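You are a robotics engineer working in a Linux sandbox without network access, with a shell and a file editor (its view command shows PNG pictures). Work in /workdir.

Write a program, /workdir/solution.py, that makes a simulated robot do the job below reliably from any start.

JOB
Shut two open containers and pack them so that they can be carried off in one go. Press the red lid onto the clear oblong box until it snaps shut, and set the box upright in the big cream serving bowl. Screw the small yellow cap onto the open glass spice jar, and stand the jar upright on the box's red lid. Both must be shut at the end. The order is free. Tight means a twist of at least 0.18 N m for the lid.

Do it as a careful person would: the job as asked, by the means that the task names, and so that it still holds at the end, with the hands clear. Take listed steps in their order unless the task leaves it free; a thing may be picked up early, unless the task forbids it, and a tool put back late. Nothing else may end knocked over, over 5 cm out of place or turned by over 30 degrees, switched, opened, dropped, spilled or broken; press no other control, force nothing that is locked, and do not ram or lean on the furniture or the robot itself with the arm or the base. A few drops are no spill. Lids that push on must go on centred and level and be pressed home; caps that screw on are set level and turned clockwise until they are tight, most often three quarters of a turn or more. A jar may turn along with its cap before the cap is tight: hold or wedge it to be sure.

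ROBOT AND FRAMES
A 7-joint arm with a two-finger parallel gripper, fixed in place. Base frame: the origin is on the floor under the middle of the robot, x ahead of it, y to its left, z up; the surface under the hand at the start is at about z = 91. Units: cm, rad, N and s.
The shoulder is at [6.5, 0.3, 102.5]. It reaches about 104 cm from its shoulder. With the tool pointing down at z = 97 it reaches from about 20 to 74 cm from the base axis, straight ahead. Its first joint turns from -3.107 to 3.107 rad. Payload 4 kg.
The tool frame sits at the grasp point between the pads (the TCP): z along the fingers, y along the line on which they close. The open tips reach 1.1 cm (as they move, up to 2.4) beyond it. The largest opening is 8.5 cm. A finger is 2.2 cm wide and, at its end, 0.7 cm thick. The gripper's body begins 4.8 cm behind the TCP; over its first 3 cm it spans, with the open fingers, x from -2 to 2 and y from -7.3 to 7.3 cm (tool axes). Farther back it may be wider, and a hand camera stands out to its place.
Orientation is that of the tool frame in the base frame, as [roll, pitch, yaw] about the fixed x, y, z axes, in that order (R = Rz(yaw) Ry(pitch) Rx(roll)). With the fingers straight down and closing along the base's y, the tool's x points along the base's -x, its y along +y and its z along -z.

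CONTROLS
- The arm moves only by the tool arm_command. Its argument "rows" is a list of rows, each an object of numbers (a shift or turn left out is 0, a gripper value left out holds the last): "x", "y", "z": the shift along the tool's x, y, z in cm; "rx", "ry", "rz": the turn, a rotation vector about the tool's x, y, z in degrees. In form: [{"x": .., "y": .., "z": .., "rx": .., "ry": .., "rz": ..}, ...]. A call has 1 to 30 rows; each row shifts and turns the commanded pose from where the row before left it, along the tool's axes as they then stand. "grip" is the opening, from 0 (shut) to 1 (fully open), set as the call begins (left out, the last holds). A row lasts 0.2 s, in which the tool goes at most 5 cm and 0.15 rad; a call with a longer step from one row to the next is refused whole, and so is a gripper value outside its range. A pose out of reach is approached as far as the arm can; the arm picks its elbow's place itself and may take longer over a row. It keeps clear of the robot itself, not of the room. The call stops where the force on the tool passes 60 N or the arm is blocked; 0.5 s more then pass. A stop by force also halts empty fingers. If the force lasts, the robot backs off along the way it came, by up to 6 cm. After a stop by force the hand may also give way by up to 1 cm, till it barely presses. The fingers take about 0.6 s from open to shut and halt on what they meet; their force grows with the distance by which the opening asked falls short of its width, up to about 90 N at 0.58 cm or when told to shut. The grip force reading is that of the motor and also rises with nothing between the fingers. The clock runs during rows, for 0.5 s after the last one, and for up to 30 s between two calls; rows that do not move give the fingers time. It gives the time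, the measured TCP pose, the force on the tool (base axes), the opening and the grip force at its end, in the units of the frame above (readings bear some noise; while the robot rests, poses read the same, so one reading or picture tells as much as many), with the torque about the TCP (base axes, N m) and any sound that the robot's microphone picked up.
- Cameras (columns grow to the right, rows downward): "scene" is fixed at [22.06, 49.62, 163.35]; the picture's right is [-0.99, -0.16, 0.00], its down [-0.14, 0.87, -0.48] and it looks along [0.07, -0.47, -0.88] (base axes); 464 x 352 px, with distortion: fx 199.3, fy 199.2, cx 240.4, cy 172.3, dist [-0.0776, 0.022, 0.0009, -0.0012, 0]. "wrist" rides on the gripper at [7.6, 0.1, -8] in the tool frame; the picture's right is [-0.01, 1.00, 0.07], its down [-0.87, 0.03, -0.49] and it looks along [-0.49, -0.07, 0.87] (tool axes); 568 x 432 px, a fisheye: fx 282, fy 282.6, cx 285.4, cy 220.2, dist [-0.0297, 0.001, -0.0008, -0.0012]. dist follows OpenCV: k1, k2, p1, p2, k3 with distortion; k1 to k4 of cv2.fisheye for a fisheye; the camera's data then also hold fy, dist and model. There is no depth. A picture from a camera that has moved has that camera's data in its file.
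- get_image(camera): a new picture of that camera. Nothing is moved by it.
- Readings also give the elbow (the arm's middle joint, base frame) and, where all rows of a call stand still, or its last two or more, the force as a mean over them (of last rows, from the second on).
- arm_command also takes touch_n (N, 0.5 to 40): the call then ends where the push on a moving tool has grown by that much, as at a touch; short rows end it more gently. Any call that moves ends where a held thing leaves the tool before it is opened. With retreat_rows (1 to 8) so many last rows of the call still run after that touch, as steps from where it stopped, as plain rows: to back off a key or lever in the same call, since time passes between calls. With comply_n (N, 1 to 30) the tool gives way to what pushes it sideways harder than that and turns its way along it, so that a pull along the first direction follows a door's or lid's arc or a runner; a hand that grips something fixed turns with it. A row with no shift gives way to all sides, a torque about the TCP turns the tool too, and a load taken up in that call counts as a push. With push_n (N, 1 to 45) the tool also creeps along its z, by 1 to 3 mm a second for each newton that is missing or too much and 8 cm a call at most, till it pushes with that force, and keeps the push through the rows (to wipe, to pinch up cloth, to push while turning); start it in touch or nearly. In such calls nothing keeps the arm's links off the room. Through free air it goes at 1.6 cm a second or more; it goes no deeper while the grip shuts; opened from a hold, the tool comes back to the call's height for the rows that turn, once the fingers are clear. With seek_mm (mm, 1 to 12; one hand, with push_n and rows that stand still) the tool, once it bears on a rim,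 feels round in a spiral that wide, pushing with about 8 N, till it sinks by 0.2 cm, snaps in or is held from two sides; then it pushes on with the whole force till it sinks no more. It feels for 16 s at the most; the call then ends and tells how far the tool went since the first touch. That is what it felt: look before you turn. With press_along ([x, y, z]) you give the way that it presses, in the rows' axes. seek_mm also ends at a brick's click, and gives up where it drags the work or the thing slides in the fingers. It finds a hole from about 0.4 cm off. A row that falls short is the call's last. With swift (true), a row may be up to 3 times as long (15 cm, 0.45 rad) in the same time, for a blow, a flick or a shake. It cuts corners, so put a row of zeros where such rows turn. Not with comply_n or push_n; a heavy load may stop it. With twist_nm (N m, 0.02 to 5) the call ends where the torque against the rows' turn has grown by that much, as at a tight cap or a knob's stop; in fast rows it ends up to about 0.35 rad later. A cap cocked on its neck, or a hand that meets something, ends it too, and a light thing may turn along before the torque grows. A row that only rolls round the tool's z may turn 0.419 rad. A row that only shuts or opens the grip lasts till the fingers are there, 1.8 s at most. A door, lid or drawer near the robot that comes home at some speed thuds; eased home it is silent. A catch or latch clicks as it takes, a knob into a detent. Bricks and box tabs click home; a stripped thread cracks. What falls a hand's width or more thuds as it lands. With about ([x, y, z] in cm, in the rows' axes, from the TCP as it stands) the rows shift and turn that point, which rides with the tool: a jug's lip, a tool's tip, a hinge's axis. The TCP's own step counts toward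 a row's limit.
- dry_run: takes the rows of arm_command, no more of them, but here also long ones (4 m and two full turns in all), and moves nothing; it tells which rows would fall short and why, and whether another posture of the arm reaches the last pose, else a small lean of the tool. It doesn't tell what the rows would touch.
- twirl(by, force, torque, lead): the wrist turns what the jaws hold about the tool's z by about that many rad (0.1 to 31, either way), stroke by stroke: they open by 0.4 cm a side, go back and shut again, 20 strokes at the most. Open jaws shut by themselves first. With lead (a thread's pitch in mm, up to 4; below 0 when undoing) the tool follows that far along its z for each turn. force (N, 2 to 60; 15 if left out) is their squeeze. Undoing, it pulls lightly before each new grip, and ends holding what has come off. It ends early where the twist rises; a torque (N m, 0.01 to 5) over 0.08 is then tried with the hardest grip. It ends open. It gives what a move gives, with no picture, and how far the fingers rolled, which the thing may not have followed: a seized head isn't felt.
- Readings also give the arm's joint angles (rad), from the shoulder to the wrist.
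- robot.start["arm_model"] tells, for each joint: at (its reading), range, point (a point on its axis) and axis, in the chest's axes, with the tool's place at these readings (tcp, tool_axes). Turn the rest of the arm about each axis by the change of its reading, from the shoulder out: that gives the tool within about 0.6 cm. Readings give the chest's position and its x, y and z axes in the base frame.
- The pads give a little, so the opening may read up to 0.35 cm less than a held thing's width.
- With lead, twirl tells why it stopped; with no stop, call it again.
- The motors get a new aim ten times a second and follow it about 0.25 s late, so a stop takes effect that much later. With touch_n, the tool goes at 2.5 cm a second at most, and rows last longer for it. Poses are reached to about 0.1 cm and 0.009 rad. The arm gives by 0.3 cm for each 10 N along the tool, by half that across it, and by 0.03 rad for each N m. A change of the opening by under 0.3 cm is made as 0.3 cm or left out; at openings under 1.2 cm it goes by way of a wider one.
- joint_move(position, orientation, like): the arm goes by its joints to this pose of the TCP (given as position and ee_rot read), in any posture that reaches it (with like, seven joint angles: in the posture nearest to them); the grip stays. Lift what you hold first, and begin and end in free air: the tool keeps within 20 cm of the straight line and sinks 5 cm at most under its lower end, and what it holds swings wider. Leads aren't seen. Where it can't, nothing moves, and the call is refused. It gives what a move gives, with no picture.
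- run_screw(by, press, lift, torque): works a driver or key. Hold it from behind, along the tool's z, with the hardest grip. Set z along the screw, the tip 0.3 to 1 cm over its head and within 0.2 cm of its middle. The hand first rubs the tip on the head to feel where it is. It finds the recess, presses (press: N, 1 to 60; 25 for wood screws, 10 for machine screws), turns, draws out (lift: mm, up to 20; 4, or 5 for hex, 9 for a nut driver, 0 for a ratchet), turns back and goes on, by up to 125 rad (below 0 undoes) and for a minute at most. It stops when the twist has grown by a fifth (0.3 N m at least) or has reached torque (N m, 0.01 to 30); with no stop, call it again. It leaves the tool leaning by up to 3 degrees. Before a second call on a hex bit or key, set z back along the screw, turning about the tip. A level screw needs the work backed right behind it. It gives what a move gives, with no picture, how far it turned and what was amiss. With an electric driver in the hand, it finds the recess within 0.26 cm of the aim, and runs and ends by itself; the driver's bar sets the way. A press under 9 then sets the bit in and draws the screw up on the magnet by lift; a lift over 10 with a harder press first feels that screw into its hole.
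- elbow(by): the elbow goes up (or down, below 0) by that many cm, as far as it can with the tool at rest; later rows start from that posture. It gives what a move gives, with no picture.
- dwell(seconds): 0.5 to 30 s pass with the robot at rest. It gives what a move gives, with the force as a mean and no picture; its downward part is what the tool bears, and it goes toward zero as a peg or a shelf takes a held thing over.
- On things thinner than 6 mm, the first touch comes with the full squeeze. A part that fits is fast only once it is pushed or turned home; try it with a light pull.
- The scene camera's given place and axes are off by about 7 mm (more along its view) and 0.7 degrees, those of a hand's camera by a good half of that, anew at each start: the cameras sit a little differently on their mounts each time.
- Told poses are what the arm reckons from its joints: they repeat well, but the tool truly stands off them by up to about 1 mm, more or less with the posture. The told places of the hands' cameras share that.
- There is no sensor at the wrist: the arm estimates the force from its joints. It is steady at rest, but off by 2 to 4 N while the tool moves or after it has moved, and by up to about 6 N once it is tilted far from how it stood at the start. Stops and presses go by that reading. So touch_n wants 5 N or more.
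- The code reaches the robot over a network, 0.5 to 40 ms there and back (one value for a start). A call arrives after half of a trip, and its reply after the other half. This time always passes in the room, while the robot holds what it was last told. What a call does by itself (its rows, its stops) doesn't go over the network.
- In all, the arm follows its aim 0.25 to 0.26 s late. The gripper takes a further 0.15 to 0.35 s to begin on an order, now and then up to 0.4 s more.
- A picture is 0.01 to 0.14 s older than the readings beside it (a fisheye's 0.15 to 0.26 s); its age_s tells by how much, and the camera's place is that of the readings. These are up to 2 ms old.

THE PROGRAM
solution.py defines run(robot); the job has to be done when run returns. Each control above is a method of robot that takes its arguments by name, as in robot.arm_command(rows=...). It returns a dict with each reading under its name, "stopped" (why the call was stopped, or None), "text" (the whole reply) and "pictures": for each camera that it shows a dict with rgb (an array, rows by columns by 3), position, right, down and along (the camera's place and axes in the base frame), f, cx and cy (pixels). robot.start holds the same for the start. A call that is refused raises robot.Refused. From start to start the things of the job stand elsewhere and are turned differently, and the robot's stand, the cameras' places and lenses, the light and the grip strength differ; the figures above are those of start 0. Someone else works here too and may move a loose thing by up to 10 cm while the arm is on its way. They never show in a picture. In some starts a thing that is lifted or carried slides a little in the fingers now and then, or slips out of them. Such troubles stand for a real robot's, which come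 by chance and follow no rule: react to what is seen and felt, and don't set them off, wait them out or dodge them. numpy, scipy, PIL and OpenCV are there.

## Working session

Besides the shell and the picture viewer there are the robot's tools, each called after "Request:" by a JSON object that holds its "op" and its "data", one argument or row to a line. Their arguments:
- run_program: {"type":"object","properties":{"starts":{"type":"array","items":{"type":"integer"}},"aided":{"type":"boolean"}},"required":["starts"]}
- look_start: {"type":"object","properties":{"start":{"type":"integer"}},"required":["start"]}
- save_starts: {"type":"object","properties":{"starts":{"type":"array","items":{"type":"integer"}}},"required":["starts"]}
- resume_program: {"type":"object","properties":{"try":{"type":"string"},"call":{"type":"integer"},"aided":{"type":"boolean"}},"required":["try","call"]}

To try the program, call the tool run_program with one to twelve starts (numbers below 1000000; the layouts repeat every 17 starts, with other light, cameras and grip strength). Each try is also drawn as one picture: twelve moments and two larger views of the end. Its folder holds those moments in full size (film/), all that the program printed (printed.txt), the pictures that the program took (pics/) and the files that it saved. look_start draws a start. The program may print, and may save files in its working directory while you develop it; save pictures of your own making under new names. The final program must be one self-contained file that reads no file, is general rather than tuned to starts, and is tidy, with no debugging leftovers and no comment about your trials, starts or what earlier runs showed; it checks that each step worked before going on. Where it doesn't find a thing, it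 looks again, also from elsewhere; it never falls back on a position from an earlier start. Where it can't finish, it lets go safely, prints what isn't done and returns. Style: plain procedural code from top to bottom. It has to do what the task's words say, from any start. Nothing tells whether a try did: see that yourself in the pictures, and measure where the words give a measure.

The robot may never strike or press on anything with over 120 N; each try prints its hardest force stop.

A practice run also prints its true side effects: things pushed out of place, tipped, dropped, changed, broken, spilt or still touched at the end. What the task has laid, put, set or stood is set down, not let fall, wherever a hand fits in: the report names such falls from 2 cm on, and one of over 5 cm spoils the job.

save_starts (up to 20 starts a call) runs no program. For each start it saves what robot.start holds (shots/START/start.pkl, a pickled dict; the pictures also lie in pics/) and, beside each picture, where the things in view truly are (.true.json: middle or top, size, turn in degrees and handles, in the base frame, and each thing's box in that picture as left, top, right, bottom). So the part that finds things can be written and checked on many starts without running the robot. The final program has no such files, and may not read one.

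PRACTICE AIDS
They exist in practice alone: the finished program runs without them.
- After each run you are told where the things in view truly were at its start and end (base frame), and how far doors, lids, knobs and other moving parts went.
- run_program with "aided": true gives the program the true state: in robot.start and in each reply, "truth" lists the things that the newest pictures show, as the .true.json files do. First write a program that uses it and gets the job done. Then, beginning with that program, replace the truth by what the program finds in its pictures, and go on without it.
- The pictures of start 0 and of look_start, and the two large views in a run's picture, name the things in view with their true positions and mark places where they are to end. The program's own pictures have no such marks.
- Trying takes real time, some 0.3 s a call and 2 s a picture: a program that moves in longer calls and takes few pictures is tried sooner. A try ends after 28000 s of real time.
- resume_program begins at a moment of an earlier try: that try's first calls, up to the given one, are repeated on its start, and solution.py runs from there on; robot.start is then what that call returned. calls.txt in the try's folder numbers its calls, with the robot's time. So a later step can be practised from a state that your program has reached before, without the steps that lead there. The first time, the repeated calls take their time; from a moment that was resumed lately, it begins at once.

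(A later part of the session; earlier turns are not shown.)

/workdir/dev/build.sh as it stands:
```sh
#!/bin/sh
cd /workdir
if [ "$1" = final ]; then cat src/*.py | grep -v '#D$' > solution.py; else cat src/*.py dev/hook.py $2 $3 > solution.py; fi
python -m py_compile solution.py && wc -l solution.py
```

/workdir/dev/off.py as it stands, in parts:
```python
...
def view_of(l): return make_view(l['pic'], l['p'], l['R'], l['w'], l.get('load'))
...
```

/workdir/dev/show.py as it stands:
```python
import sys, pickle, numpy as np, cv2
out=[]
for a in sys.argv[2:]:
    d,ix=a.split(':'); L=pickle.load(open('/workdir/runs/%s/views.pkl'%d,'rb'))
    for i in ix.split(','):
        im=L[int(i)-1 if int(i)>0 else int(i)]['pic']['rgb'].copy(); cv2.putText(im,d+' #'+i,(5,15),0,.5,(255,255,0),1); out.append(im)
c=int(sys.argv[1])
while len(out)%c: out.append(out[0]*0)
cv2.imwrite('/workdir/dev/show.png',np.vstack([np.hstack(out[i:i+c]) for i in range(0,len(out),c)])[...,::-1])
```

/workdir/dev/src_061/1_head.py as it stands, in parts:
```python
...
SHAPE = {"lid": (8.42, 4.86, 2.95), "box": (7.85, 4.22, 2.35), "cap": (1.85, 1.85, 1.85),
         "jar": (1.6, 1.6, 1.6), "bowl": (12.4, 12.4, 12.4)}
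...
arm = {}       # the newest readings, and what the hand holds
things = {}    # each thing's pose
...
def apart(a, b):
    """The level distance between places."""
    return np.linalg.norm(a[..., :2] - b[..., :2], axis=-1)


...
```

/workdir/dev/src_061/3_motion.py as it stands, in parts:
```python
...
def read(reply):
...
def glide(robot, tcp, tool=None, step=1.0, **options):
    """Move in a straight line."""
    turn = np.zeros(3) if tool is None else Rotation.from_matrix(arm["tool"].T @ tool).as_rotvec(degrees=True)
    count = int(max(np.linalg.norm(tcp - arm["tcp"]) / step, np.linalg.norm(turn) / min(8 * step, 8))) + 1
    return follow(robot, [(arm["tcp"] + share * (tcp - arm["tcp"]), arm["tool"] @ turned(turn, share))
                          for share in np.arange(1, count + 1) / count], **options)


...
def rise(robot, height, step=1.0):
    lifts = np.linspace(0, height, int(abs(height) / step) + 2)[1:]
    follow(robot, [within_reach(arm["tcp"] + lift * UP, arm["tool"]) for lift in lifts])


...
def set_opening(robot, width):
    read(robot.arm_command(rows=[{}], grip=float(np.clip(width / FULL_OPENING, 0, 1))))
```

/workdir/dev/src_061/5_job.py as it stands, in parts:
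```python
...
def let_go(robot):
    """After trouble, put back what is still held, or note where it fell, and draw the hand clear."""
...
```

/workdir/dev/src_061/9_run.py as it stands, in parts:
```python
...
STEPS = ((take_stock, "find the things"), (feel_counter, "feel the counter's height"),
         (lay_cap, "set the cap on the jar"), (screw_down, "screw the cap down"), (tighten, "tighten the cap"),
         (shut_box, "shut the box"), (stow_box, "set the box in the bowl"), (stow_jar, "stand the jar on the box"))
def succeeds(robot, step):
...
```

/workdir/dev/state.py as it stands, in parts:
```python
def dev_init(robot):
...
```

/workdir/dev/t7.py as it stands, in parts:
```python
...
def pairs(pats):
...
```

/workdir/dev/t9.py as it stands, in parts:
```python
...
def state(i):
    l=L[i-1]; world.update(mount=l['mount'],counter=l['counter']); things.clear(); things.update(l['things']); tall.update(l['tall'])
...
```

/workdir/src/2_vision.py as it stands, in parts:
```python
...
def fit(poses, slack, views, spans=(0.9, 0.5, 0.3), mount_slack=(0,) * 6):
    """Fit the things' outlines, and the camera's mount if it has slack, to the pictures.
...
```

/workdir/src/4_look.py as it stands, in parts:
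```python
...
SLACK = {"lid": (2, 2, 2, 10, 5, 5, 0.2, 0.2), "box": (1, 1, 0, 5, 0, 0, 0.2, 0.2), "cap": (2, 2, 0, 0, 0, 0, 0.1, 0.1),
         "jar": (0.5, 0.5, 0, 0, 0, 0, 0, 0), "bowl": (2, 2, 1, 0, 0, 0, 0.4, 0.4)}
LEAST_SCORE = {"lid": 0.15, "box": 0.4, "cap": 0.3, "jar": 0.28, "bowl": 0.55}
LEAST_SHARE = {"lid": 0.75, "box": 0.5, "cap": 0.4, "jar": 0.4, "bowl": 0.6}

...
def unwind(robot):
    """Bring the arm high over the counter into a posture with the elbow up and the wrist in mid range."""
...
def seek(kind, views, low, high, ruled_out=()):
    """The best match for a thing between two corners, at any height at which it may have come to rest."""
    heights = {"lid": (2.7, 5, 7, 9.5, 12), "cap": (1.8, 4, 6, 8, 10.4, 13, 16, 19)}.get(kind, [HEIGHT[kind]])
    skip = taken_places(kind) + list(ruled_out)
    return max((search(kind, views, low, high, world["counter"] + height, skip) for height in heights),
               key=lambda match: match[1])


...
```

Request:
{"op": "run_program", "data": {
  "starts": [56,57,58,59,60,61,62,63,64,65,66,67],
  "aided": true
}}

```text
start 56: the program ran to its end; ended at 920 s after 432 calls; force stops 0; side effects: none; picture: runs/062_start56/film.png
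truly, at the start (base frame, cm): food box middle [54.8, 5.7, 94.8], turned -145.0 degrees; serving bowl top [50.1, -36.1, 92.6], turned 98.0 degrees; cumin jar middle [64.6, -15.3, 96.8], turned 79.0 degrees; lid middle [51.0, 25.7, 93.6], turned -66.0 degrees; lid middle [53.9, -9.4, 92.7], turned -78.0 degrees; serving bowl middle [50.1, -36.1, 96.8], turned 98.0 degrees; pepper mill head middle [71.4, 13.7, 106.1], turned to 0.0 degrees (shut 0.0, open 360.0); salt shaker middle [70.7, 5.0, 96.2], turned -132.0 degrees; pepper mill middle [71.4, 13.7, 97.7], turned -105.0 degrees
truly, at the end (base frame, cm): food box middle [50.0, -36.0, 97.3], turned -179.0 degrees; cumin jar middle [50.2, -36.2, 105.6], turned 40.0 degrees; lid middle [50.1, -36.1, 100.2], turned 1.0 degrees; lid middle [50.2, -36.2, 110.1], turned -167.0 degrees; serving bowl middle [50.1, -36.1, 96.8], turned 98.0 degrees
truly, parts that move: pepper mill head turns from 0 (shut) to 360 (open) degrees: 0 at the start, 0 to 0 on the way, 0 at the end; kitchen scale tare button slides from 0 (shut) to 2 (open) mm: -0 at the start, -0 to -0 on the way, -0 at the end; citrus press lever turns from 143 (shut) to 0 (open) degrees: -0 at the start, -0 to -0 on the way, -0 at the end
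   SLID cap [ 0.26  0.07 -0.05] tilt 0 t 281.1 w 3.89
   SLID lid [-1.33  1.52  5.33] tilt 47 t 490.1 w 0.92
TROUBLE shut_box stopped in row 22: the held thing left the tool; the commanded pose is now the measured one
   SLID lid [0.25 0.03 0.45] tilt 45 t 491.6 w 0.92
CHECK tilted lid [58.12 -1.13 96.71] 46 {'name': 'lid', 'centre': [57.8, -0.7, 95.8], 'size': [17.0, 9.8, 1.7], 'yaw': -154.0, 'tilt': 45, 'foot_top_z': [91.8, 99.9]}
   SLID lid [1.64 3.8  6.22] tilt 46 t 544.9 w 0.99
TROUBLE shut_box stopped in row 14: the held thing left the tool; the commanded pose is now the measured one
CHECK tilted lid [56.64 -1.25 96.74] 47 {'name': 'lid', 'centre': [56.3, -0.7, 95.9], 'size': [17.0, 9.8, 1.7], 'yaw': -157.0, 'tilt': 46, 'foot_top_z': [91.8, 100.0]}
TROUBLE shut_box the lid slipped out of the fingers
CHECK tilted lid [56.58 -0.67 96.42] 41 {'name': 'lid', 'centre': [56.3, -0.2, 95.6], 'size': [17.0, 9.8, 1.7], 'yaw': -157.0, 'tilt': 41, 'foot_top_z': [91.8, 99.4]}
   SLID lid [ 0.25 -0.04  0.02] tilt 2 t 664.8 w 1.2
CHECK False box truly moved
   SLID lid [-0.06  0.1   0.23] tilt 1 t 674.2 w 1.2
   SLID lid [ 0.2   0.1  -0.01] tilt 7 t 688.4 w 1.2
   SLID lid [-0.07  0.42  0.66] tilt 9 t 698.1 w 0.71
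TROUBLE shut_box stopped in row 19: the held thing left the tool; the commanded pose is now the measured one
CHECK tilted lid [52.78  9.14 99.33] 13 {'name': 'lid', 'centre': [52.8, 8.9, 98.3], 'size': [17.0, 9.8, 1.7], 'yaw': 32.0, 'tilt': 12, 'foot_top_z': [96.4, 100.1]}
Done.
end t 920.4 pictures 76 cpu 96

start 57: the program ran to its end; ended at 846 s after 370 calls; force stops 0; side effects: none; picture: runs/062_start57/film.png
truly, at the start (base frame, cm): food box middle [60.1, -0.6, 93.2], turned 87.0 degrees; serving bowl top [55.8, -30.0, 91.0], turned -6.0 degrees; cumin jar middle [47.3, 7.7, 95.2], turned 43.0 degrees; lid middle [59.5, 26.0, 92.0], turned -55.0 degrees; serving bowl middle [55.8, -30.0, 95.2], turned -6.0 degrees; lid middle [48.4, -12.1, 91.1], turned -80.0 degrees
truly, at the end (base frame, cm): food box middle [55.8, -30.1, 95.6], turned -1.0 degrees; cumin jar middle [56.1, -30.1, 104.0], turned 144.0 degrees; lid middle [55.9, -30.1, 98.5], turned -1.0 degrees; lid middle [56.1, -30.1, 108.4], turned 78.0 degrees; serving bowl middle [55.9, -30.0, 95.2], turned -8.0 degrees
truly, parts that move: pepper mill head turns from 0 (shut) to 360 (open) degrees: 0 at the start, 0 to 0 on the way, 0 at the end; citrus press lever turns from 143 (shut) to 0 (open) degrees: -0 at the start, -0 to -0 on the way, -0 at the end
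CHECK hidden cap
   SLID lid [ -0.13 -16.77  13.67] tilt 178 t 517.8 w 0.97
TROUBLE shut_box stopped in row 13: the held thing left the tool; the commanded pose is now the measured one
   SLID lid [-0.45 -0.06  1.  ] tilt 180 t 519.3 w 0.97
CHECK tilted lid [70.15 34.   90.59] 170 {'name': 'lid', 'centre': [70.1, 34.2, 91.0], 'size': [17.0, 9.8, 1.7], 'yaw': -36.0, 'tilt': 180, 'foot_top_z': [90.2, 91.9]}
CHECK tilted lid [70.14 34.17 89.94] 178 {'name': 'lid', 'centre': [70.1, 34.2, 91.0], 'size': [17.0, 9.8, 1.7], 'yaw': -36.0, 'tilt': 180, 'foot_top_z': [90.2, 91.9]}
   SLID cap [-3.68 -0.48  6.56] tilt 0 t 769.3 w 4.03
TROUBLE stow_jar stopped in row 5: the held thing left the tool; the commanded pose is now the measured one
Done.
end t 846.1 pictures 75 cpu 103

start 58: the program ran to its end; ended at 783 s after 341 calls; force stops 0; side effects: none; picture: runs/062_start58/film.png
truly, at the start (base frame, cm): food box middle [44.4, 3.2, 93.2], turned 88.0 degrees; serving bowl top [47.3, -36.0, 91.0], turned 167.0 degrees; cumin jar middle [77.8, -8.2, 95.2], turned 39.0 degrees; lid middle [46.7, 23.1, 92.0], turned -78.0 degrees; lid middle [44.8, -13.4, 91.1], turned -125.0 degrees; serving bowl middle [47.3, -36.0, 95.2], turned 167.0 degrees; salt shaker middle [66.9, 6.3, 94.6], turned -140.0 degrees; pepper mill head middle [66.5, 19.1, 104.5], turned to 0.0 degrees (shut 0.0, open 360.0)
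truly, at the end (base frame, cm): food box middle [47.1, -35.9, 95.6], turned -179.0 degrees; serving bowl top [47.3, -36.0, 91.0], turned 167.0 degrees; cumin jar middle [47.3, -36.0, 104.0], turned 171.0 degrees; lid middle [47.2, -36.0, 98.5], turned 1.0 degrees; lid middle [47.3, -36.0, 108.4], turned -23.0 degrees; serving bowl middle [47.3, -36.0, 95.2], turned 167.0 degrees
truly, parts that move: pepper mill head turns from 0 (shut) to 360 (open) degrees: 0 at the start, 0 to 0 on the way, 0 at the end; citrus press lever turns from 143 (shut) to 0 (open) degrees: -0 at the start, -0 to -0 on the way, -0 at the end
   SLID lid [2.26 1.62 6.96] tilt 43 t 531.9 w 0.97
TROUBLE shut_box stopped in row 17: the held thing left the tool; the commanded pose is now the measured one
   SLID lid [-0.47  0.16  0.41] tilt 41 t 533.4 w 0.92
CHECK tilted lid [52.49  5.74 94.76] 41 {'name': 'lid', 'centre': [51.9, 5.7, 94.0], 'size': [17.0, 9.8, 1.7], 'yaw': -82.0, 'tilt': 41, 'foot_top_z': [90.2, 97.8]}
CHECK False lid truly unmoved
TROUBLE shut_box the lid has moved
Done.
end t 782.8 pictures 69 cpu 81

start 59: the program ran to its end; ended at 674 s after 303 calls; force stops 0; side effects: none; picture: runs/062_start59/film.png
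truly, at the start (base frame, cm): food box middle [54.9, 5.1, 94.7], turned 122.0 degrees; serving bowl top [53.9, -28.8, 92.4], turned -19.0 degrees; cumin jar middle [72.9, -4.1, 96.6], turned -131.0 degrees; lid middle [55.3, 24.8, 93.5], turned -90.0 degrees; lid middle [46.5, -6.2, 92.5], turned -113.0 degrees; pepper mill head middle [71.7, 18.4, 105.9], turned to 0.0 degrees (shut 0.0, open 360.0); pepper mill middle [71.7, 18.4, 97.6], turned -135.0 degrees
truly, at the end (base frame, cm): food box middle [54.6, 5.4, 94.7], turned 113.0 degrees; serving bowl top [53.9, -28.8, 92.4], turned -19.0 degrees; cumin jar middle [62.7, -6.9, 96.6], turned 20.0 degrees; lid middle [52.4, 22.0, 93.5], turned -126.0 degrees; serving bowl middle [53.9, -28.8, 96.6], turned -19.0 degrees; sponge middle [71.7, -49.4, 93.3]; lid middle [62.7, -6.9, 101.1], turned 94.0 degrees; peeled avocado half middle [87.6, -26.5, 93.6]; tomato piece middle [93.4, -30.3, 96.1]; peeled avocado half middle [92.4, -32.7, 93.6]; avocado chunk middle [91.9, -28.0, 94.3]; green chilli piece middle [93.5, -28.8, 96.0]; tomato piece middle [94.1, -29.2, 96.6]; green chilli piece middle [94.7, -30.9, 96.7]; peeled avocado half middle [92.1, -23.7, 95.7]; tomato piece middle [93.9, -27.8, 96.0]
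truly, parts that move: pepper mill head turns from 0 (shut) to 360 (open) degrees: 0 at the start, 0 to 0 on the way, 0 at the end; citrus press lever turns from 143 (shut) to 0 (open) degrees: -0 at the start, -0 to -0 on the way, -0 at the end
   SLID jar [-0.26  0.06  0.89] tilt 1 t 170.3 w 4.29
CHECK twist 0.38 stopped in row 5: the torque grew  
   SLID lid [ 0.55 -0.14  8.4 ] tilt 5 t 531.9 w 1.56
TROUBLE shut_box stopped in row 13: the held thing left the tool; the commanded pose is now the measured one
   SLID lid [0.   0.01 0.27] tilt 0 t 533.4 w 1.01
TROUBLE lost sight of box {'name': 'food box', 'centre': [54.6, 5.4, 94.7], 'size': [16.2, 9.0, 6.1], 'yaw': 113.0, 'tilt': 0, 'foot_top_z': [91.6, 97.7]}
TROUBLE lost sight of box {'name': 'food box', 'centre': [54.6, 5.4, 94.7], 'size': [16.2, 9.0, 6.1], 'yaw': 113.0, 'tilt': 0, 'foot_top_z': [91.6, 97.7]}
TROUBLE lost sight of box {'name': 'food box', 'centre': [54.6, 5.4, 94.7], 'size': [16.2, 9.0, 6.1], 'yaw': 113.0, 'tilt': 0, 'foot_top_z': [91.6, 97.7]}
TROUBLE gave up (dev)
end t 673.8 pictures 75 cpu 71

start 60: the program ran to its end; ended at 793 s after 339 calls; force stops 0; side effects: none; picture: runs/062_start60/film.png
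truly, at the start (base frame, cm): food box middle [46.9, 2.5, 93.8], turned -9.0 degrees; serving bowl top [47.3, -48.8, 91.6], turned 81.0 degrees; cumin jar middle [60.3, -8.0, 95.8], turned -126.0 degrees; lid middle [48.0, 18.8, 92.6], turned -92.0 degrees; lid middle [49.2, -19.8, 91.7], turned -122.0 degrees; serving bowl middle [47.3, -48.8, 95.8], turned 81.0 degrees
truly, at the end (base frame, cm): food box middle [47.2, -48.8, 96.2], turned 0.0 degrees; cumin jar middle [47.4, -48.9, 104.6], turned 61.0 degrees; lid middle [47.2, -48.8, 99.2], turned -180.0 degrees; lid middle [47.5, -48.8, 109.1], turned 125.0 degrees; serving bowl middle [47.3, -48.8, 95.8], turned 81.0 degrees
truly, parts that move: pepper mill head turns from 0 (shut) to 360 (open) degrees: 0 at the start, 0 to 0 on the way, 0 at the end; citrus press lever turns from 143 (shut) to 0 (open) degrees: -0 at the start, -0 to -0 on the way, -0 at the end; kitchen scale tare button slides from 0 (shut) to 2 (open) mm: -0 at the start, -0 to -0 on the way, -0 at the end
   SLID cap [-3.55  1.1   7.87] tilt 0 t 371.5 w 3.72
TROUBLE tighten stopped in row 9: the held thing left the tool; the commanded pose is now the measured one
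CHECK False cap truly unmoved
TROUBLE tighten the cap has moved
Done.
end t 793.5 pictures 70 cpu 84

start 61: the program ran to its end; ended at 658 s after 288 calls; force stops 0; side effects: none; picture: runs/062_start61/film.png
truly, at the start (base frame, cm): food box middle [64.8, -10.9, 93.6], turned 175.0 degrees; serving bowl top [58.4, -37.2, 91.4], turned -97.0 degrees; cumin jar middle [50.2, -4.4, 95.6], turned 64.0 degrees; lid middle [53.7, 17.8, 92.4], turned -64.0 degrees; lid middle [48.6, -18.2, 91.5], turned -56.0 degrees; pepper mill head middle [65.3, 7.3, 104.9], turned to 0.0 degrees (shut 0.0, open 360.0); pepper mill middle [65.3, 7.3, 96.6], turned -73.0 degrees; serving bowl middle [58.4, -37.2, 95.6], turned -97.0 degrees; salt shaker middle [73.4, -0.5, 95.0], turned -121.0 degrees
truly, at the end (base frame, cm): food box middle [58.2, -37.1, 96.1], turned -179.0 degrees; cumin jar middle [58.4, -37.1, 104.4], turned -138.0 degrees; lid middle [58.3, -37.2, 99.0], turned 1.0 degrees; lid middle [58.4, -37.2, 108.9], turned 146.0 degrees; serving bowl middle [58.3, -37.2, 95.6], turned -97.0 degrees; pepper mill head middle [65.3, 7.3, 104.9], turned to 0.0 degrees (shut 0.0, open 360.0); pepper mill middle [65.3, 7.3, 96.6], turned -73.0 degrees
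truly, parts that move: pepper mill head turns from 0 (shut) to 360 (open) degrees: 0 at the start, 0 to 0 on the way, 0 at the end; citrus press lever turns from 143 (shut) to 0 (open) degrees: -0 at the start, -0 to -0 on the way, -0 at the end
Done.
end t 657.9 pictures 60 cpu 72

start 62: the program ran to its end; ended at 731 s after 323 calls; force stops 0; side effects: none; picture: runs/062_start62/film.png
truly, at the start (base frame, cm): food box middle [53.8, 12.4, 93.2], turned 17.0 degrees; serving bowl top [60.0, -31.8, 91.0], turned -79.0 degrees; cumin jar middle [78.0, -8.5, 95.2], turned -99.0 degrees; lid middle [57.8, 32.8, 92.0], turned -88.0 degrees; pepper mill head middle [68.4, 18.9, 104.5], turned to 0.0 degrees (shut 0.0, open 360.0); lid middle [55.6, -5.8, 91.1], turned -128.0 degrees; pepper mill middle [68.4, 18.9, 96.1], turned -42.0 degrees
truly, at the end (base frame, cm): cumin jar middle [59.9, -31.8, 104.0], turned -6.0 degrees; lid middle [59.9, -31.7, 98.6], turned 2.0 degrees; lid middle [60.0, -31.9, 108.5], turned 176.0 degrees; serving bowl middle [60.0, -31.8, 95.2], turned -79.0 degrees
truly, parts that move: pepper mill head turns from 0 (shut) to 360 (open) degrees: 0 at the start, 0 to 0 on the way, -0 at the end; citrus press lever turns from 143 (shut) to 0 (open) degrees: -0 at the start, -0 to -0 on the way, -0 at the end
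   MOVED box [53.8, 12.4, 93.2] 17.0 -> [61.8, 10.1, 93.2] 18.0 0 t 112.5 tcp [ 54.13  -8.68 112.58]
CHECK False box truly moved
Done.
end t 730.5 pictures 67 cpu 75

start 63: the program ran to its end; ended at 705 s after 304 calls; force stops 0; side effects: none; picture: runs/062_start63/film.png
truly, at the start (base frame, cm): food box middle [55.0, 0.2, 93.8], turned 23.0 degrees; serving bowl top [51.0, -44.5, 91.6], turned -107.0 degrees; cumin jar middle [72.7, -15.8, 95.8], turned 95.0 degrees; lid middle [61.4, 20.5, 92.6], turned -120.0 degrees; serving bowl middle [51.0, -44.5, 95.8], turned -107.0 degrees; lid middle [50.5, -13.4, 91.7], turned -125.0 degrees
truly, at the end (base frame, cm): food box middle [50.9, -44.4, 96.2], turned 1.0 degrees; cumin jar middle [51.0, -44.4, 104.6], turned -139.0 degrees; lid middle [50.9, -44.5, 99.1], turned 1.0 degrees; lid middle [51.1, -44.4, 109.0], turned 152.0 degrees; serving bowl middle [51.0, -44.5, 95.8], turned -107.0 degrees
truly, parts that move: pepper mill head turns from 0 (shut) to 360 (open) degrees: 0 at the start, 0 to 0 on the way, 0 at the end; citrus press lever turns from 143 (shut) to 0 (open) degrees: -0 at the start, -0 to -0 on the way, -0 at the end
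   SLID lid [ 0.05 -0.08  0.31] tilt 5 t 532.2 w 1.2
Done.
end t 704.6 pictures 63 cpu 70

start 64: the program ran to its end; ended at 661 s after 300 calls; force stops 0; side effects: none; picture: runs/062_start64/film.png
truly, at the start (base frame, cm): food box middle [63.1, 1.2, 93.0], turned -13.0 degrees; serving bowl top [54.7, -30.8, 90.8], turned -1.0 degrees; cumin jar middle [49.7, -0.8, 95.0], turned -105.0 degrees; lid middle [61.8, 21.8, 91.9], turned -68.0 degrees; lid middle [58.4, -13.6, 90.9], turned -129.0 degrees; pepper mill head middle [78.4, 11.2, 104.3], turned to 0.0 degrees (shut 0.0, open 360.0)
truly, at the end (base frame, cm): cumin jar middle [54.8, -31.0, 103.8], turned 45.0 degrees; lid middle [54.5, -30.9, 98.4], turned 178.0 degrees; lid middle [54.8, -31.0, 108.3], turned 26.0 degrees; serving bowl middle [54.6, -31.0, 95.0], turned -1.0 degrees
truly, parts that move: pepper mill head turns from 0 (shut) to 360 (open) degrees: 0 at the start, 0 to 0 on the way, 0 at the end; citrus press lever turns from 143 (shut) to 0 (open) degrees: -0 at the start, -0 to -0 on the way, -0 at the end
  CHECK cap touch t 221.5 [49.56 -0.77 11.27] F [2.0, 3.0, 0.1] Mz -0.06 w 3.88 q7 2 [ 0.   -0.01] ('jar', [49.6, -0.8, 95.0], -105.0, 0) ('cap', [49.6, -0.8, 99.8], 147.
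   SLID lid [-0.03  0.1   0.31] tilt 5 t 496.4 w 1.2
Done.
end t 661.3 pictures 60 cpu 67

start 65: the program ran to its end; ended at 698 s after 311 calls; force stops 0; side effects: none; picture: runs/062_start65/film.png
truly, at the start (base frame, cm): food box middle [49.2, 3.4, 94.4], turned 76.0 degrees; serving bowl top [48.8, -48.8, 92.1], turned -131.0 degrees; cumin jar middle [67.2, -20.8, 96.3], turned -180.0 degrees; lid middle [56.2, 22.1, 93.2], turned -142.0 degrees; pepper mill head middle [65.9, 8.3, 105.6], turned to 0.0 degrees (shut 0.0, open 360.0); pepper mill middle [65.9, 8.3, 97.3], turned -47.0 degrees
truly, at the end (base frame, cm): food box middle [48.6, -48.9, 96.8], turned 0.0 degrees; cumin jar middle [48.7, -48.7, 105.1], turned -22.0 degrees; lid middle [48.7, -48.8, 99.7], turned -180.0 degrees; lid middle [48.9, -48.7, 109.6], turned 57.0 degrees; serving bowl middle [48.8, -48.8, 96.3], turned -131.0 degrees
truly, parts that move: pepper mill head turns from 0 (shut) to 360 (open) degrees: 0 at the start, 0 to 0 on the way, 0 at the end; citrus press lever turns from 143 (shut) to 0 (open) degrees: -0 at the start, -0 to -0 on the way, -0 at the end; kitchen scale tare button slides from 0 (shut) to 2 (open) mm: -0 at the start, -0 to -0 on the way, -0 at the end
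Done.
end t 698.5 pictures 63 cpu 73

start 66: the program ran to its end; ended at 703 s after 317 calls; force stops 0; side effects: none; picture: runs/062_start66/film.png
truly, at the start (base frame, cm): food box middle [51.1, 8.8, 93.9], turned -161.0 degrees; serving bowl top [53.2, -31.2, 91.7], turned 71.0 degrees; cumin jar middle [79.6, -5.7, 95.9], turned 114.0 degrees; lid middle [49.9, 34.0, 92.7], turned -47.0 degrees; serving bowl middle [53.2, -31.2, 95.9], turned 71.0 degrees; lid middle [50.5, -12.6, 91.8], turned -116.0 degrees
truly, at the end (base frame, cm): food box middle [53.1, -31.4, 96.3], turned -180.0 degrees; serving bowl top [53.2, -31.4, 91.7], turned 70.0 degrees; cumin jar middle [53.3, -31.5, 104.6], turned -77.0 degrees; lid middle [53.1, -31.4, 99.2], turned 0.0 degrees; lid middle [53.4, -31.6, 109.1], turned 158.0 degrees; serving bowl middle [53.2, -31.4, 95.9], turned 70.0 degrees
truly, parts that move: pepper mill head turns from 0 (shut) to 360 (open) degrees: 0 at the start, 0 to 0 on the way, 0 at the end; citrus press lever turns from 143 (shut) to 0 (open) degrees: -0 at the start, -0 to -0 on the way, -0 at the end
CHECK hidden cap
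Done.
end t 703.4 pictures 62 cpu 74

start 67: the program ran to its end; ended at 1095 s after 468 calls; force stops 0; side effects: none; picture: runs/062_start67/film.png
truly, at the start (base frame, cm): food box middle [72.0, 3.9, 93.9], turned 149.0 degrees; serving bowl top [50.4, -24.5, 91.7], turned -77.0 degrees; cumin jar middle [71.7, -23.2, 95.9], turned -83.0 degrees; lid middle [52.9, 27.9, 92.8], turned -42.0 degrees; serving bowl middle [50.4, -24.5, 95.9], turned -77.0 degrees; lid middle [47.6, -1.4, 91.8], turned -97.0 degrees
truly, at the end (base frame, cm): food box middle [50.2, -24.5, 96.4], turned 0.0 degrees; cumin jar middle [50.4, -24.6, 104.7], turned -135.0 degrees; lid middle [50.3, -24.5, 99.3], turned -180.0 degrees; lid middle [50.5, -24.6, 109.2], turned -179.0 degrees; serving bowl middle [50.4, -24.5, 95.9], turned -77.0 degrees
truly, parts that move: pepper mill head turns from 0 (shut) to 360 (open) degrees: 0 at the start, 0 to 0 on the way, 0 at the end; kitchen scale tare button slides from 0 (shut) to 2 (open) mm: -0 at the start, -0 to -0 on the way, -0 at the end; citrus press lever turns from 143 (shut) to 0 (open) degrees: -0 at the start, -0 to -0 on the way, -0 at the end
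CHECK False box truly unmoved
TROUBLE tighten the box has moved
   SLID lid [1.13 5.49 9.87] tilt 170 t 632.2 w 1.08
TROUBLE shut_box stopped in row 27: the held thing left the tool; the commanded pose is now the measured one
CHECK tilted lid [61.81 -4.   91.33] 178 {'name': 'lid', 'centre': [61.9, -4.1, 92.7], 'size': [17.0, 9.8, 1.7], 'yaw': -166.0, 'tilt': 170, 'foot_top_z': [90.9, 94.5]}
CHECK tilted lid [61.91 -4.09 90.97] 180 {'name': 'lid', 'centre': [61.9, -4.1, 92.7], 'size': [17.0, 9.8, 1.7], 'yaw': -166.0, 'tilt': 170, 'foot_top_z': [90.9, 94.5]}
CHECK tilted lid [53.1  34.89 91.03] 180 {'name': 'lid', 'centre': [53.1, 35.0, 91.8], 'size': [17.0, 9.8, 1.7], 'yaw': 41.0, 'tilt': 180, 'foot_top_z': [90.9, 92.6]}
   SLID lid [-0.08 -0.82  5.89] tilt 0 t 797.4 w 0.99
TROUBLE shut_box stopped in row 4: the held thing left the tool; the commanded pose is now the measured one
   SLID lid [-6.85  1.27  6.23] tilt 20 t 864.1 w 0.97
TROUBLE shut_box stopped in row 26: the held thing left the tool; the commanded pose is now the measured one
CHECK tilted lid [52.15  1.22 96.76] 21 {'name': 'lid', 'centre': [52.3, 1.4, 95.7], 'size': [17.0, 9.8, 1.7], 'yaw': -154.0, 'tilt': 20, 'foot_top_z': [91.6, 99.9]}
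CHECK tilted lid [52.01  1.1  96.79] 22 {'name': 'lid', 'centre': [52.3, 1.4, 95.7], 'size': [17.0, 9.8, 1.7], 'yaw': -154.0, 'tilt': 20, 'foot_top_z': [91.6, 99.9]}
   SLID lid [-0.12 -0.09  0.28] tilt 3 t 935.8 w 1.21
Done.
end t 1094.7 pictures 92 cpu 127
```

```bash
cd /workdir && grep -n -A30 "TROUBLE shut_box" runs/062_start59/log.txt | cut -c1-170 | grep -v tumbled; grep "refine.* box" runs/062_start59/log.txt | head -8 | cut -c1-150;  cat runs/06[012]*/log.txt | grep "refine.* box" | awk '{print $4}' | sort -n | head -40 | tr '\n' ' '; cat runs/06[012]*/log.txt | grep "spot box" | awk '{print $3}' | sort -n | head -30 | tr '\n' ' '; python dev/show.py 2 062_start59:50,51
```

```text
103:TROUBLE shut_box stopped in row 13: the held thing left the tool; the commanded pose is now the measured one
104-  trouble t 531.9 [55.88 18.54 13.31] F [0.2, -1.0, 1.2] Mz -0.26 w 1.56 q7 32 [-0.   -0.03] ('lid', [52.4, 22.0, 93.8], -126.0, 5) stopped in row 13: the held thing 
105-   SLID lid [0.   0.01 0.27] tilt 0 t 533.4 w 1.01
106-   spot lid 0.98
110- #49 refine share 1.00 lid [52.44 21.91 94.35] err [ 0.05  0.08  0.05 -0.3 ] [-0.07  0.16  0.04  0.02] tilt 0
111-   spot box 0.36
112-TROUBLE lost sight of box {'name': 'food box', 'centre': [54.6, 5.4, 94.7], 'size': [16.2, 9.0, 6.1], 'yaw': 113.0, 'tilt': 0, 'foot_top_z': [91.6, 97.7]}
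113-   spot box 0.35
114-TROUBLE lost sight of box {'name': 'food box', 'centre': [54.6, 5.4, 94.7], 'size': [16.2, 9.0, 6.1], 'yaw': 113.0, 'tilt': 0, 'foot_top_z': [91.6, 97.7]}
115-   spot box 0.26
116-TROUBLE lost sight of box {'name': 'food box', 'centre': [54.6, 5.4, 94.7], 'size': [16.2, 9.0, 6.1], 'yaw': 113.0, 'tilt': 0, 'foot_top_z': [91.6, 97.7]}
117-TROUBLE gave up (dev)
 #14 refine share 0.99 box [54.87  5.02 97.41] err [-0.05  0.07 -0.29 -0.05] [ 0.    0.   -0.05 -0.03] tilt 0
 #25 refine share 1.00 box [54.87  5.   97.72] err [-0.07  0.08  0.02  0.04] [ 0.    0.   -0.04 -0.04] tilt 0
 #38 refine share 0.98 box [54.89  5.   97.72] err [-0.08  0.07  0.02 -0.1 ] [ 0.    0.   -0.04 -0.03] tilt 0
 #40 refine share 1.00 box [54.94  5.02 97.72] err [-0.09  0.01  0.02  0.05] [ 0.    0.   -0.03 -0.04] tilt 0
 #46 refine share 0.98 box [54.66  5.3  97.72] err [-0.12 -0.02  0.02 -0.19] [ 0.    0.   -0.05 -0.03] tilt 0
0.18 0.20 0.38 0.53 0.74 0.78 0.79 0.80 0.80 0.81 0.81 0.82 0.83 0.83 0.83 0.83 0.85 0.85 0.85 0.86 0.87 0.88 0.88 0.88 0.88 0.89 0.89 0.89 0.89 0.89 0.90 0.90 0.90 0.91 0.91 0.91 0.91 0.92 0.92 0.92 0.25 0.26 0.35 0.35 0.36 0.36 0.43 0.45 0.46 0.46 0.46 0.47 0.48 0.48 0.49 0.49 0.49 0.49 0.49 0.49 0.5 0.5 0.5 0.5 0.5 0.5 0.51 0.51 0.51 0.52 
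```

View /workdir/dev/show.png

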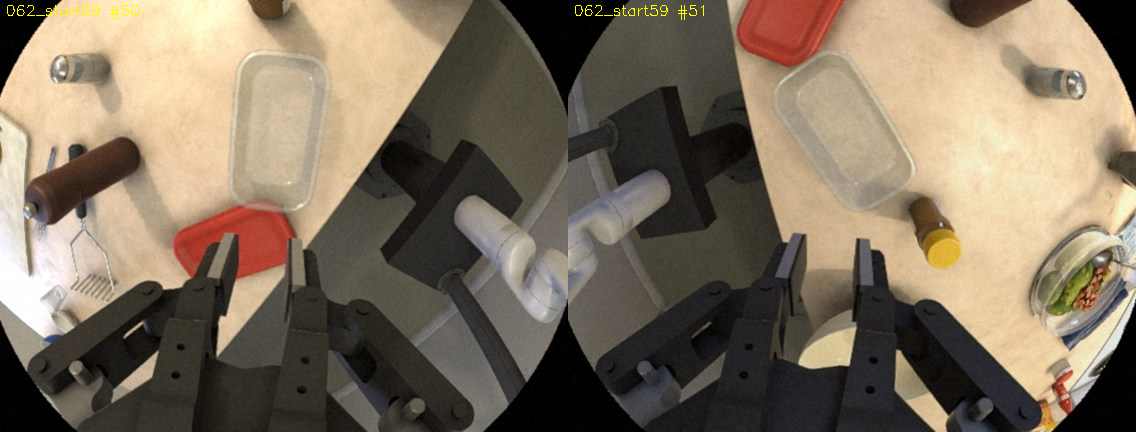

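```bash
cd /workdir && grep -H -A1 "refine share 0.[1-6]. box" runs/06[012]*/log.txt | cut -c1-150; grep -B2 "CHECK False .* truly unmoved" runs/06[12]*/log.txt | cut -c1-170 | grep -v choose; cat > dev/t17.py <<'EOF'
exec(open('/workdir/dev/t7.py').read().split("if __name__")[0])
F=[];Tt=[]
for d,i,kind,T,P in pairs(sys.argv[1:]):
    if 'bowl' not in things or i<15: continue
    V=[view_of(p) for p in P]; g=things[kind]
    pose,score=seek('box',V,g[:2]-14,g[:2]+14)
    if score<0.2: continue
    f,_,sh=fit({'box':pose},{'box':SLACK['box']},V,(0.7,.5,.3))
    ok=apart(f['box'],np.array(T['box']['centre']))<0.6
    if 'box' in things or not ok: (Tt if ok else F).append((round(sh['box'],2),round(score,2),d[-2:],i,kind))
print('false',sorted(F)[::-1][:10]); print('true',sorted(Tt)[:8],sorted(Tt,key=lambda t:t[1])[:8])
EOF
timeout 560 python dev/t17.py '062_start5[6-9]' '062_start6[07]' | sed 's/np.float64//g'
```

```text
runs/060_start41/log.txt: #107 refine share 0.38 box [44.03  3.54 96.28] err [ 0.26 -1.53  0.08 -2.8 ] [0.   0.   0.04 0.08] tilt 0
runs/060_start41/log.txt-CHECK False box truly moved
--
runs/062_start56/log.txt: #54 refine share 0.18 box [55.43  5.69 97.92] err [ 0.08 -2.18  0.02  1.01] [ 0.    0.   -0.01  0.01] tilt 0
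runs/062_start56/log.txt-CHECK False box truly moved
--
runs/062_start62/log.txt: #25 refine share 0.20 box [53.64 12.24 96.28] err [-7.25  4.32 -0.02 -1.84] [0.   0.   0.07 0.01] tilt 0
runs/062_start62/log.txt-CHECK False box truly moved
--
runs/062_start67/log.txt: #39 refine share 0.53 box [71.98  3.75 97.  ] err [ 0.05 -0.14 -0.    4.89] [ 0.    0.   -0.13 -0.17] tilt 0
runs/062_start67/log.txt-CHECK False box truly unmoved
runs/061_start52/log.txt-   gripped lid 1.2 1.21 20.7
runs/061_start52/log.txt- #55 refine share 0.85 bowl [ 48.85 -35.29 100.85] err [ 0.15  0.61  0.05 -0.  ] [ 0.    0.   -0.27  0.22] tilt 0
runs/061_start52/log.txt:CHECK False bowl truly unmoved
--
runs/062_start58/log.txt-  released t 596.5 [39.28  3.72 10.42] F [0.1, 1.5, -1.2] Mz -0.1 w 2.52 q7 -107 [-0.   -0.34] ('box', [44.4, 3.5, 93.2], 87.0, 0) ('lid', [44.5,
runs/062_start58/log.txt- #52 refine share 1.00 lid [44.39  3.43 96.96] err [ 0.07 -0.11 -0.14  0.3 ] [-0.17  0.22  0.16 -0.01] tilt 0
runs/062_start58/log.txt:CHECK False lid truly unmoved
--
runs/062_start60/log.txt- #41 refine share 1.00 cap [ 59.48  -7.71 101.47] err [-0.8   0.11  0.37 -0.  ] [ 0.    0.   -0.19 -0.12] tilt 0
runs/062_start60/log.txt:CHECK False cap truly unmoved
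--
runs/062_start67/log.txt- #39 refine share 0.53 box [71.98  3.75 97.  ] err [ 0.05 -0.14 -0.    4.89] [ 0.    0.   -0.13 -0.17] tilt 0
runs/062_start67/log.txt:CHECK False box truly unmoved
false [((0.7), 0.2, '57', 49, 'lid'), ((0.66), 0.23, '58', 54, 'lid'), ((0.58), 0.49, '67', 61, 'lid'), ((0.53), 0.32, '67', 68, 'lid'), ((0.53), 0.32, '67', 63, 'lid'), ((0.53), 0.27, '58', 22, 'jar'), ((0.52), 0.37, '67', 20, 'cap'), ((0.5), 0.29, '56', 41, 'lid'), ((0.49), 0.24, '57', 68, 'cap'), ((0.49), 0.22, '58', 69, 'cap')]
true [((0.66), 0.39, '59', 42, 'cap'), ((0.72), 0.32, '56', 52, 'lid'), ((0.74), 0.36, '57', 20, 'cap'), ((0.8), 0.36, '58', 49, 'lid'), ((0.81), 0.38, '67', 73, 'lid'), ((0.82), 0.34, '67', 75, 'lid'), ((0.83), 0.52, '57', 22, 'jar'), ((0.85), 0.29, '67', 36, 'cap')] [((0.85), 0.29, '67', 36, 'cap'), ((0.72), 0.32, '56', 52, 'lid'), ((0.82), 0.34, '67', 75, 'lid'), ((0.98), 0.35, '59', 63, 'box'), ((0.74), 0.36, '57', 20, 'cap'), ((0.8), 0.36, '58', 49, 'lid'), ((0.96), 0.36, '59', 51, 'box'), ((0.81), 0.38, '67', 73, 'lid')]
```

```bash
cd /workdir && sed -i 's/LEAST_SCORE = {"lid": 0.15, "box": 0.4,/LEAST_SCORE = {"lid": 0.15, "box": 0.25,/; s/LEAST_SHARE = {"lid": 0.75, "box": 0.5,/LEAST_SHARE = {"lid": 0.75, "box": 0.68,/' src/4_look.py && cat dev/resume.py; tail -n 20 dev/x9.py dev/x1[0-3].py; grep -h "left the tool; the commanded pose is now the measured one$\|slipped out" runs/05[5-9]*/log.txt runs/06*/log.txt | grep TROUBLE | awk '{print $2}' | sort | uniq -c; ls -d runs/05[5-9]* runs/06* | wc -l
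```

```text
"""python dev/resume.py RUN PIC -> dev/state.py with the program's state at that picture"""
exec(open('/workdir/dev/off.py').read())
import base64, zlib
L=pickle.load(open('/workdir/runs/%s/views.pkl'%sys.argv[1],'rb')); l=L[int(sys.argv[2])-1]
tall.update(HEIGHT); world.update(mount=L[10]['mount'],counter=L[10]['counter']); things.update(L[10]['things'])
map_counter([view_of(x) for x in L[:10]]); set_counter(l['counter'])
S=dict(world=dict(world,mishaps=[],snapped=False,tight=True),things=l['things'],tall=l['tall'],held=l['held'],hold=l['hold'],truth=l['truth'])
open('/workdir/dev/state.py','w').write('''
def dev_init(robot):
    import base64, zlib
    S = pickle.loads(zlib.decompress(base64.b64decode(%r)))
    world.update(S["world"]); things.update(S["things"]); tall.update(S["tall"]); DEV["truth"].update(S["truth"])
    arm.update(held=S["held"], hold=Hold(*S["hold"]) if S["hold"] else None)
    if S["held"]: arm["taken_from"] = things[S["held"]].copy()
    DEV["reply"] = robot.start
    read(robot.start)
    return DEV["truth"], lambda *a: print(*a, file=DEV["out"])
''' % base64.b64encode(zlib.compress(pickle.dumps(S))))
print('t',l['t'],l['held'],l['stack'])
for i,x in enumerate(open('/workdir/runs/%s/calls.txt'%sys.argv[1])):
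    if 'get_image' in x and abs(float(x.split()[1])-l['t'])<1.5: print(x.strip())
==> dev/x9.py <==
    carry(robot, propped(box, yaw, 0, 7.0))
    glide(robot, *hand_on(propped(box, yaw, 0, 0.8), hold))
    follow(robot, [hand_on(propped(box, yaw, lean, 0.8), hold) for lean in np.linspace(0, 39, 14)])
    robot.get_image(camera="wrist")
    d = heading(yaw); h = heading(yaw + 90)
    for push in (0, 30, 45):
        pose = propped(box, yaw, 39, 0.8 if not push else 0.3); a = axes_of(pose)[:, 2]
        glide(robot, *hand_on(pose_from(propped(box, yaw, 39, 0.8)[:3], axes_of(pose) @ turned(UP, 18)), hold), 0.5)
        if push: read(robot.arm_command(rows=[{}] * 10, push_n=push, press_along=(-UP @ arm["tool"]).tolist()))
        M, F, MM = [], [], []
        for k in range(12):
            rx, ry, rz = (-1.5 * hold.axes.T @ UP).tolist()
            r = read(robot.arm_command(rows=[dict(rx=rx, ry=ry, rz=rz)] * 2, about=((-0.9 * UP - hold.place) @ hold.axes).tolist()))
            c = held_pose(arm["tcp"], arm["tool"])[:3]
            m = np.array(r["moment"]) + np.cross(arm["tcp"] - c, r["wrist_force"]) / 100
            M.append(m @ a); MM.append(m @ np.c_[d, h, UP]); F.append(np.array(r["wrist_force"]) @ np.c_[d, h, UP])
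            if r["stopped"]: out(r["stopped"]); break
        out("push", push, "M %.2f" % np.mean(M[2:]), np.array(M), "F", np.mean(F[2:], axis=0).round(0), "MM", np.mean(MM[2:], axis=0), np.std(MM[2:], axis=0), "w", arm["width"], "tilt", T["jar"]["tilt"], "cap", (np.array(T["cap"]["centre"]) - held_pose(arm["tcp"], arm["tool"])[:3] + 0.9 * a) @ np.c_[d, h, UP], "jar", ((np.array(T["jar"]["centre"]) - T["box"]["centre"]) @ np.c_[d, h, UP]), "box", (np.array(T["box"]["centre"]) - box[:3]) @ np.c_[d, h], T["box"]["yaw"] - box[3], T["box"]["tilt"])
        ease_off(robot); rise(robot, 0.6)
    DEV["log"].truncate(0)

==> dev/x10.py <==

def dev_run(robot):
    T, out = dev_init(robot)
    on_lip = upright(things["jar"], world["counter"] + HEIGHT["jar"] + HEIGHT["cap"], held_pose(arm["tcp"], arm["tool"])[3])
    tcp, tool = hand_on(on_lip, arm["hold"], 0.4)
    tcp = tcp + (0.05, 0.40, 0)
    for shift in CAP_SHIFTS:
        settle(robot, tcp + shift, tool, (0.04, 0.04, 0.15))
        a = arm["tcp"] - tcp
        feel(robot, -2.4 * UP)
        out(shift[:2], a[:2], arm["tcp"] - tcp, T["jar"]["centre"], T["jar"]["tilt"], T["cap"]["centre"], DEV["reply"]["t"])
        if arm["tcp"][2] < tcp[2] - 1: break
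        rise(robot, tcp[2] - arm["tcp"][2], 0.2)

==> dev/x11.py <==

def dev_run(robot):
    T, out = dev_init(robot)
    for _ in range(3):
        if succeeds(robot, find_cap): break
        let_go(robot)
    out(T["cap"]["centre"], T["cap"]["tilt"], things["cap"])

==> dev/x12.py <==

def dev_run(robot):
    T, out = dev_init(robot)
    for _ in range(3):
        if succeeds(robot, find_lid): break
        let_go(robot)
    out(T["lid"]["centre"], T["lid"]["tilt"], things["lid"])

==> dev/x13.py <==

def dev_run(robot):
    T, out = dev_init(robot)
    for _ in range(4):
        if succeeds(robot, shut_box): break
        let_go(robot); unwind(robot)
    out(T["lid"]["centre"], T["lid"]["tilt"], things["lid"], world["snapped"])
      1 lay_cap
     24 shut_box
      6 stow_jar
      4 tighten
60
```

```bash
cd /workdir && sed -i 's/^tall.update(HEIGHT); world/tall.update(HEIGHT); gold_for(L); world/' dev/resume.py && python - <<'EOF'
import pickle
for r in ('062_start61','062_start63'):
    L=pickle.load(open('/workdir/runs/%s/views.pkl'%r,'rb'))
    print([(i+1,l['held'],l['stack'][-2]) for i,l in enumerate(L) if l['held']])
EOF
cat > dev/x14.tpl <<'EOF'

def dev_run(robot):
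    T, out = dev_init(robot)
    glide(robot, arm["tcp"] + OFFSET)
    set_opening(robot, arm["width"] + 1.2); read(robot.dwell(seconds=1)); rise(robot, 3); set_opening(robot, 0)
    out("dropped", [(k, T[k]["centre"], T[k]["tilt"]) for k in SHAPE])
    let_go(robot); unwind(robot)
    steps, failures = list(STEPS[FIRST]), 0
    while steps and failures < 4:
        if succeeds(robot, steps[0][0]):
            steps, failures = steps[1:], 0
        else:
            failures += 1
            if not any(succeeds(robot, let_go) for _ in range(3)):
                break
            succeeds(robot, unwind)
    out(steps, [(k, T[k]["centre"], T[k]["tilt"]) for k in SHAPE])
EOF
cat > dev/drop.sh <<'EOF'
#!/bin/sh
cd /workdir; sed "s/OFFSET/$1/; s/FIRST/$2/" dev/x14.tpl > dev/x14.py; dev/build.sh dev dev/state.py dev/x14.py
EOF
chmod +x dev/drop.sh; python dev/resume.py 062_start61 58; dev/drop.sh "(0, 7.5, 0)" "7:"
```

```text
[(28, 'cap', 'succeeds'), (37, 'cap', 'twist_in_box'), (45, 'lid', 'lay_lid'), (52, 'lid', 'stow_box'), (58, 'cap', 'stow_jar')]
[(31, 'cap', 'succeeds'), (40, 'cap', 'twist_in_box'), (48, 'lid', 'lay_lid'), (55, 'lid', 'stow_box'), (61, 'cap', 'stow_jar')]
t 626.0 cap ['run', 'succeeds', 'stow_jar', 'carry_over']
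277 626.0 s get_image
1649 solution.py
```

Request:
{"op": "resume_program", "data": {
  "try": "062_start61",
  "call": 277,
  "aided": true
}}

```text
start 61: the program ran to its end; ended at 1045 s after 153 calls; force stops 0; side effects: food box tipped; cumin jar tipped; cumin jar was dropped, not set down; picture: runs/063_start61/film.png
truly, at the start (base frame, cm): food box middle [64.8, -10.9, 93.6], turned 175.0 degrees; serving bowl top [58.4, -37.2, 91.4], turned -97.0 degrees; cumin jar middle [50.2, -4.4, 95.6], turned 64.0 degrees; lid middle [53.7, 17.8, 92.4], turned -64.0 degrees; lid middle [48.6, -18.2, 91.5], turned -56.0 degrees; pepper mill head middle [65.3, 7.3, 104.9], turned to 0.0 degrees (shut 0.0, open 360.0); pepper mill middle [65.3, 7.3, 96.6], turned -73.0 degrees; serving bowl middle [58.4, -37.2, 95.6], turned -97.0 degrees; salt shaker middle [73.4, -0.5, 95.0], turned -121.0 degrees
truly, at the end (base frame, cm): lid middle [56.4, -40.6, 98.7], turned -30.0 degrees; lemon half middle [98.0, 16.4, 92.6]; lemon half middle [108.4, 15.8, 93.3]; plastic board middle [100.0, 28.0, 91.2], turned -96.0 degrees; fork middle [85.3, 22.9, 91.8], turned 86.0 degrees; lemon middle [106.0, 35.5, 94.7], turned -64.0 degrees; citrus press middle [101.2, -9.6, 95.6], turned -122.0 degrees; slotted strainer middle [98.9, -13.6, 95.8], turned -122.0 degrees; potato masher middle [73.1, 23.7, 93.6], turned 64.0 degrees; salt shaker middle [73.4, -0.5, 95.0], turned -121.0 degrees; pepper mill head middle [65.3, 7.3, 104.9], turned to 0.0 degrees (shut 0.0, open 360.0); citrus press lever middle [94.4, -20.4, 103.6], turned to -0.0 degrees (shut 143.0, open 0.0); pepper mill middle [65.3, 7.3, 96.6], turned -73.0 degrees; dip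 dish middle [78.1, 49.6, 92.1], turned -130.0 degrees
truly, parts that move: pepper mill head turns from 0 (shut) to 360 (open) degrees: 0 at the start, 0 to 0 on the way, 0 at the end; citrus press lever turns from 143 (shut) to 0 (open) degrees: -0 at the start, -0 to -0 on the way, -0 at the end
t 629.3 tcp [ 58.09 -29.64 109.36]
   SLID cap [-9.38  4.01 15.92] tilt 90 t 629.3 w 5.43
   SLID cap [-1.5   0.02  2.55] tilt 90 t 632.1 w 5.43
TROUBLE lost sight of cap {'name': 'lid', 'centre': [56.0, -33.1, 93.5], 'size': [3.9, 3.9, 1.8], 'yaw': -119.0, 'tilt': 90, 'foot_top_z': [90.8, 96.2]}
TROUBLE lost sight of cap {'name': 'lid', 'centre': [56.0, -33.1, 93.5], 'size': [3.9, 3.9, 1.8], 'yaw': -119.0, 'tilt': 90, 'foot_top_z': [90.8, 96.2]}
CHECK tilted cap [97.13 17.25 97.7 ] 58 {'name': 'lid', 'centre': [56.0, -33.1, 93.5], 'size': [3.9, 3.9, 1.8], 'yaw': -119.0, 'tilt': 90, 'foot_top_z': [90.8, 96.2]}
CHECK tilted cap [108.81  15.24  95.04] 76 {'name': 'lid', 'centre': [56.0, -33.1, 93.5], 'size': [3.9, 3.9, 1.8], 'yaw': -119.0, 'tilt': 90, 'foot_top_z': [90.8, 96.2]}
CHECK tilted cap [108.85  15.13  95.23] 74 {'name': 'lid', 'centre': [56.0, -33.1, 93.5], 'size': [3.9, 3.9, 1.8], 'yaw': -119.0, 'tilt': 90, 'foot_top_z': [90.8, 96.2]}
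CHECK tilted cap [109.55  15.23  94.43] 80 {'name': 'lid', 'centre': [56.0, -33.1, 93.5], 'size': [3.9, 3.9, 1.8], 'yaw': -119.0, 'tilt': 90, 'foot_top_z': [90.8, 96.2]}
TROUBLE stow_jar something is in the hand's way
CHECK tilted cap [104.92  14.25  95.37] 74 {'name': 'lid', 'centre': [56.0, -33.1, 93.5], 'size': [3.9, 3.9, 1.8], 'yaw': -119.0, 'tilt': 90, 'foot_top_z': [90.8, 96.2]}
CHECK tilted cap [104.8   14.17  95.68] 72 {'name': 'lid', 'centre': [56.0, -33.1, 93.5], 'size': [3.9, 3.9, 1.8], 'yaw': -119.0, 'tilt': 90, 'foot_top_z': [90.8, 96.2]}
CHECK tilted cap [105.08  14.24  95.12] 75 {'name': 'lid', 'centre': [56.0, -33.1, 93.5], 'size': [3.9, 3.9, 1.8], 'yaw': -119.0, 'tilt': 90, 'foot_top_z': [90.8, 96.2]}
TROUBLE stow_jar the fingers missed the cap
CHECK tilted cap [105.1   15.    95.51] 73 {'name': 'lid', 'centre': [56.0, -33.1, 93.5], 'size': [3.9, 3.9, 1.8], 'yaw': -119.0, 'tilt': 90, 'foot_top_z': [90.8, 96.2]}
CHECK tilted cap [105.16  14.89  95.48] 73 {'name': 'lid', 'centre': [56.0, -33.1, 93.5], 'size': [3.9, 3.9, 1.8], 'yaw': -119.0, 'tilt': 90, 'foot_top_z': [90.8, 96.2]}
TROUBLE stow_jar the fingers missed the cap
TROUBLE let_go stopped in row 9: the arm was blocked (forearm on something outside); the commanded pose is now the measured one
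TROUBLE let_go stopped in row 4: the arm was blocked; the commanded pose is now the measured one
TROUBLE let_go stopped in row 5: the arm was blocked (forearm on something outside); the commanded pose is now the measured one
end t 1045.0 pictures 42 cpu 119
```

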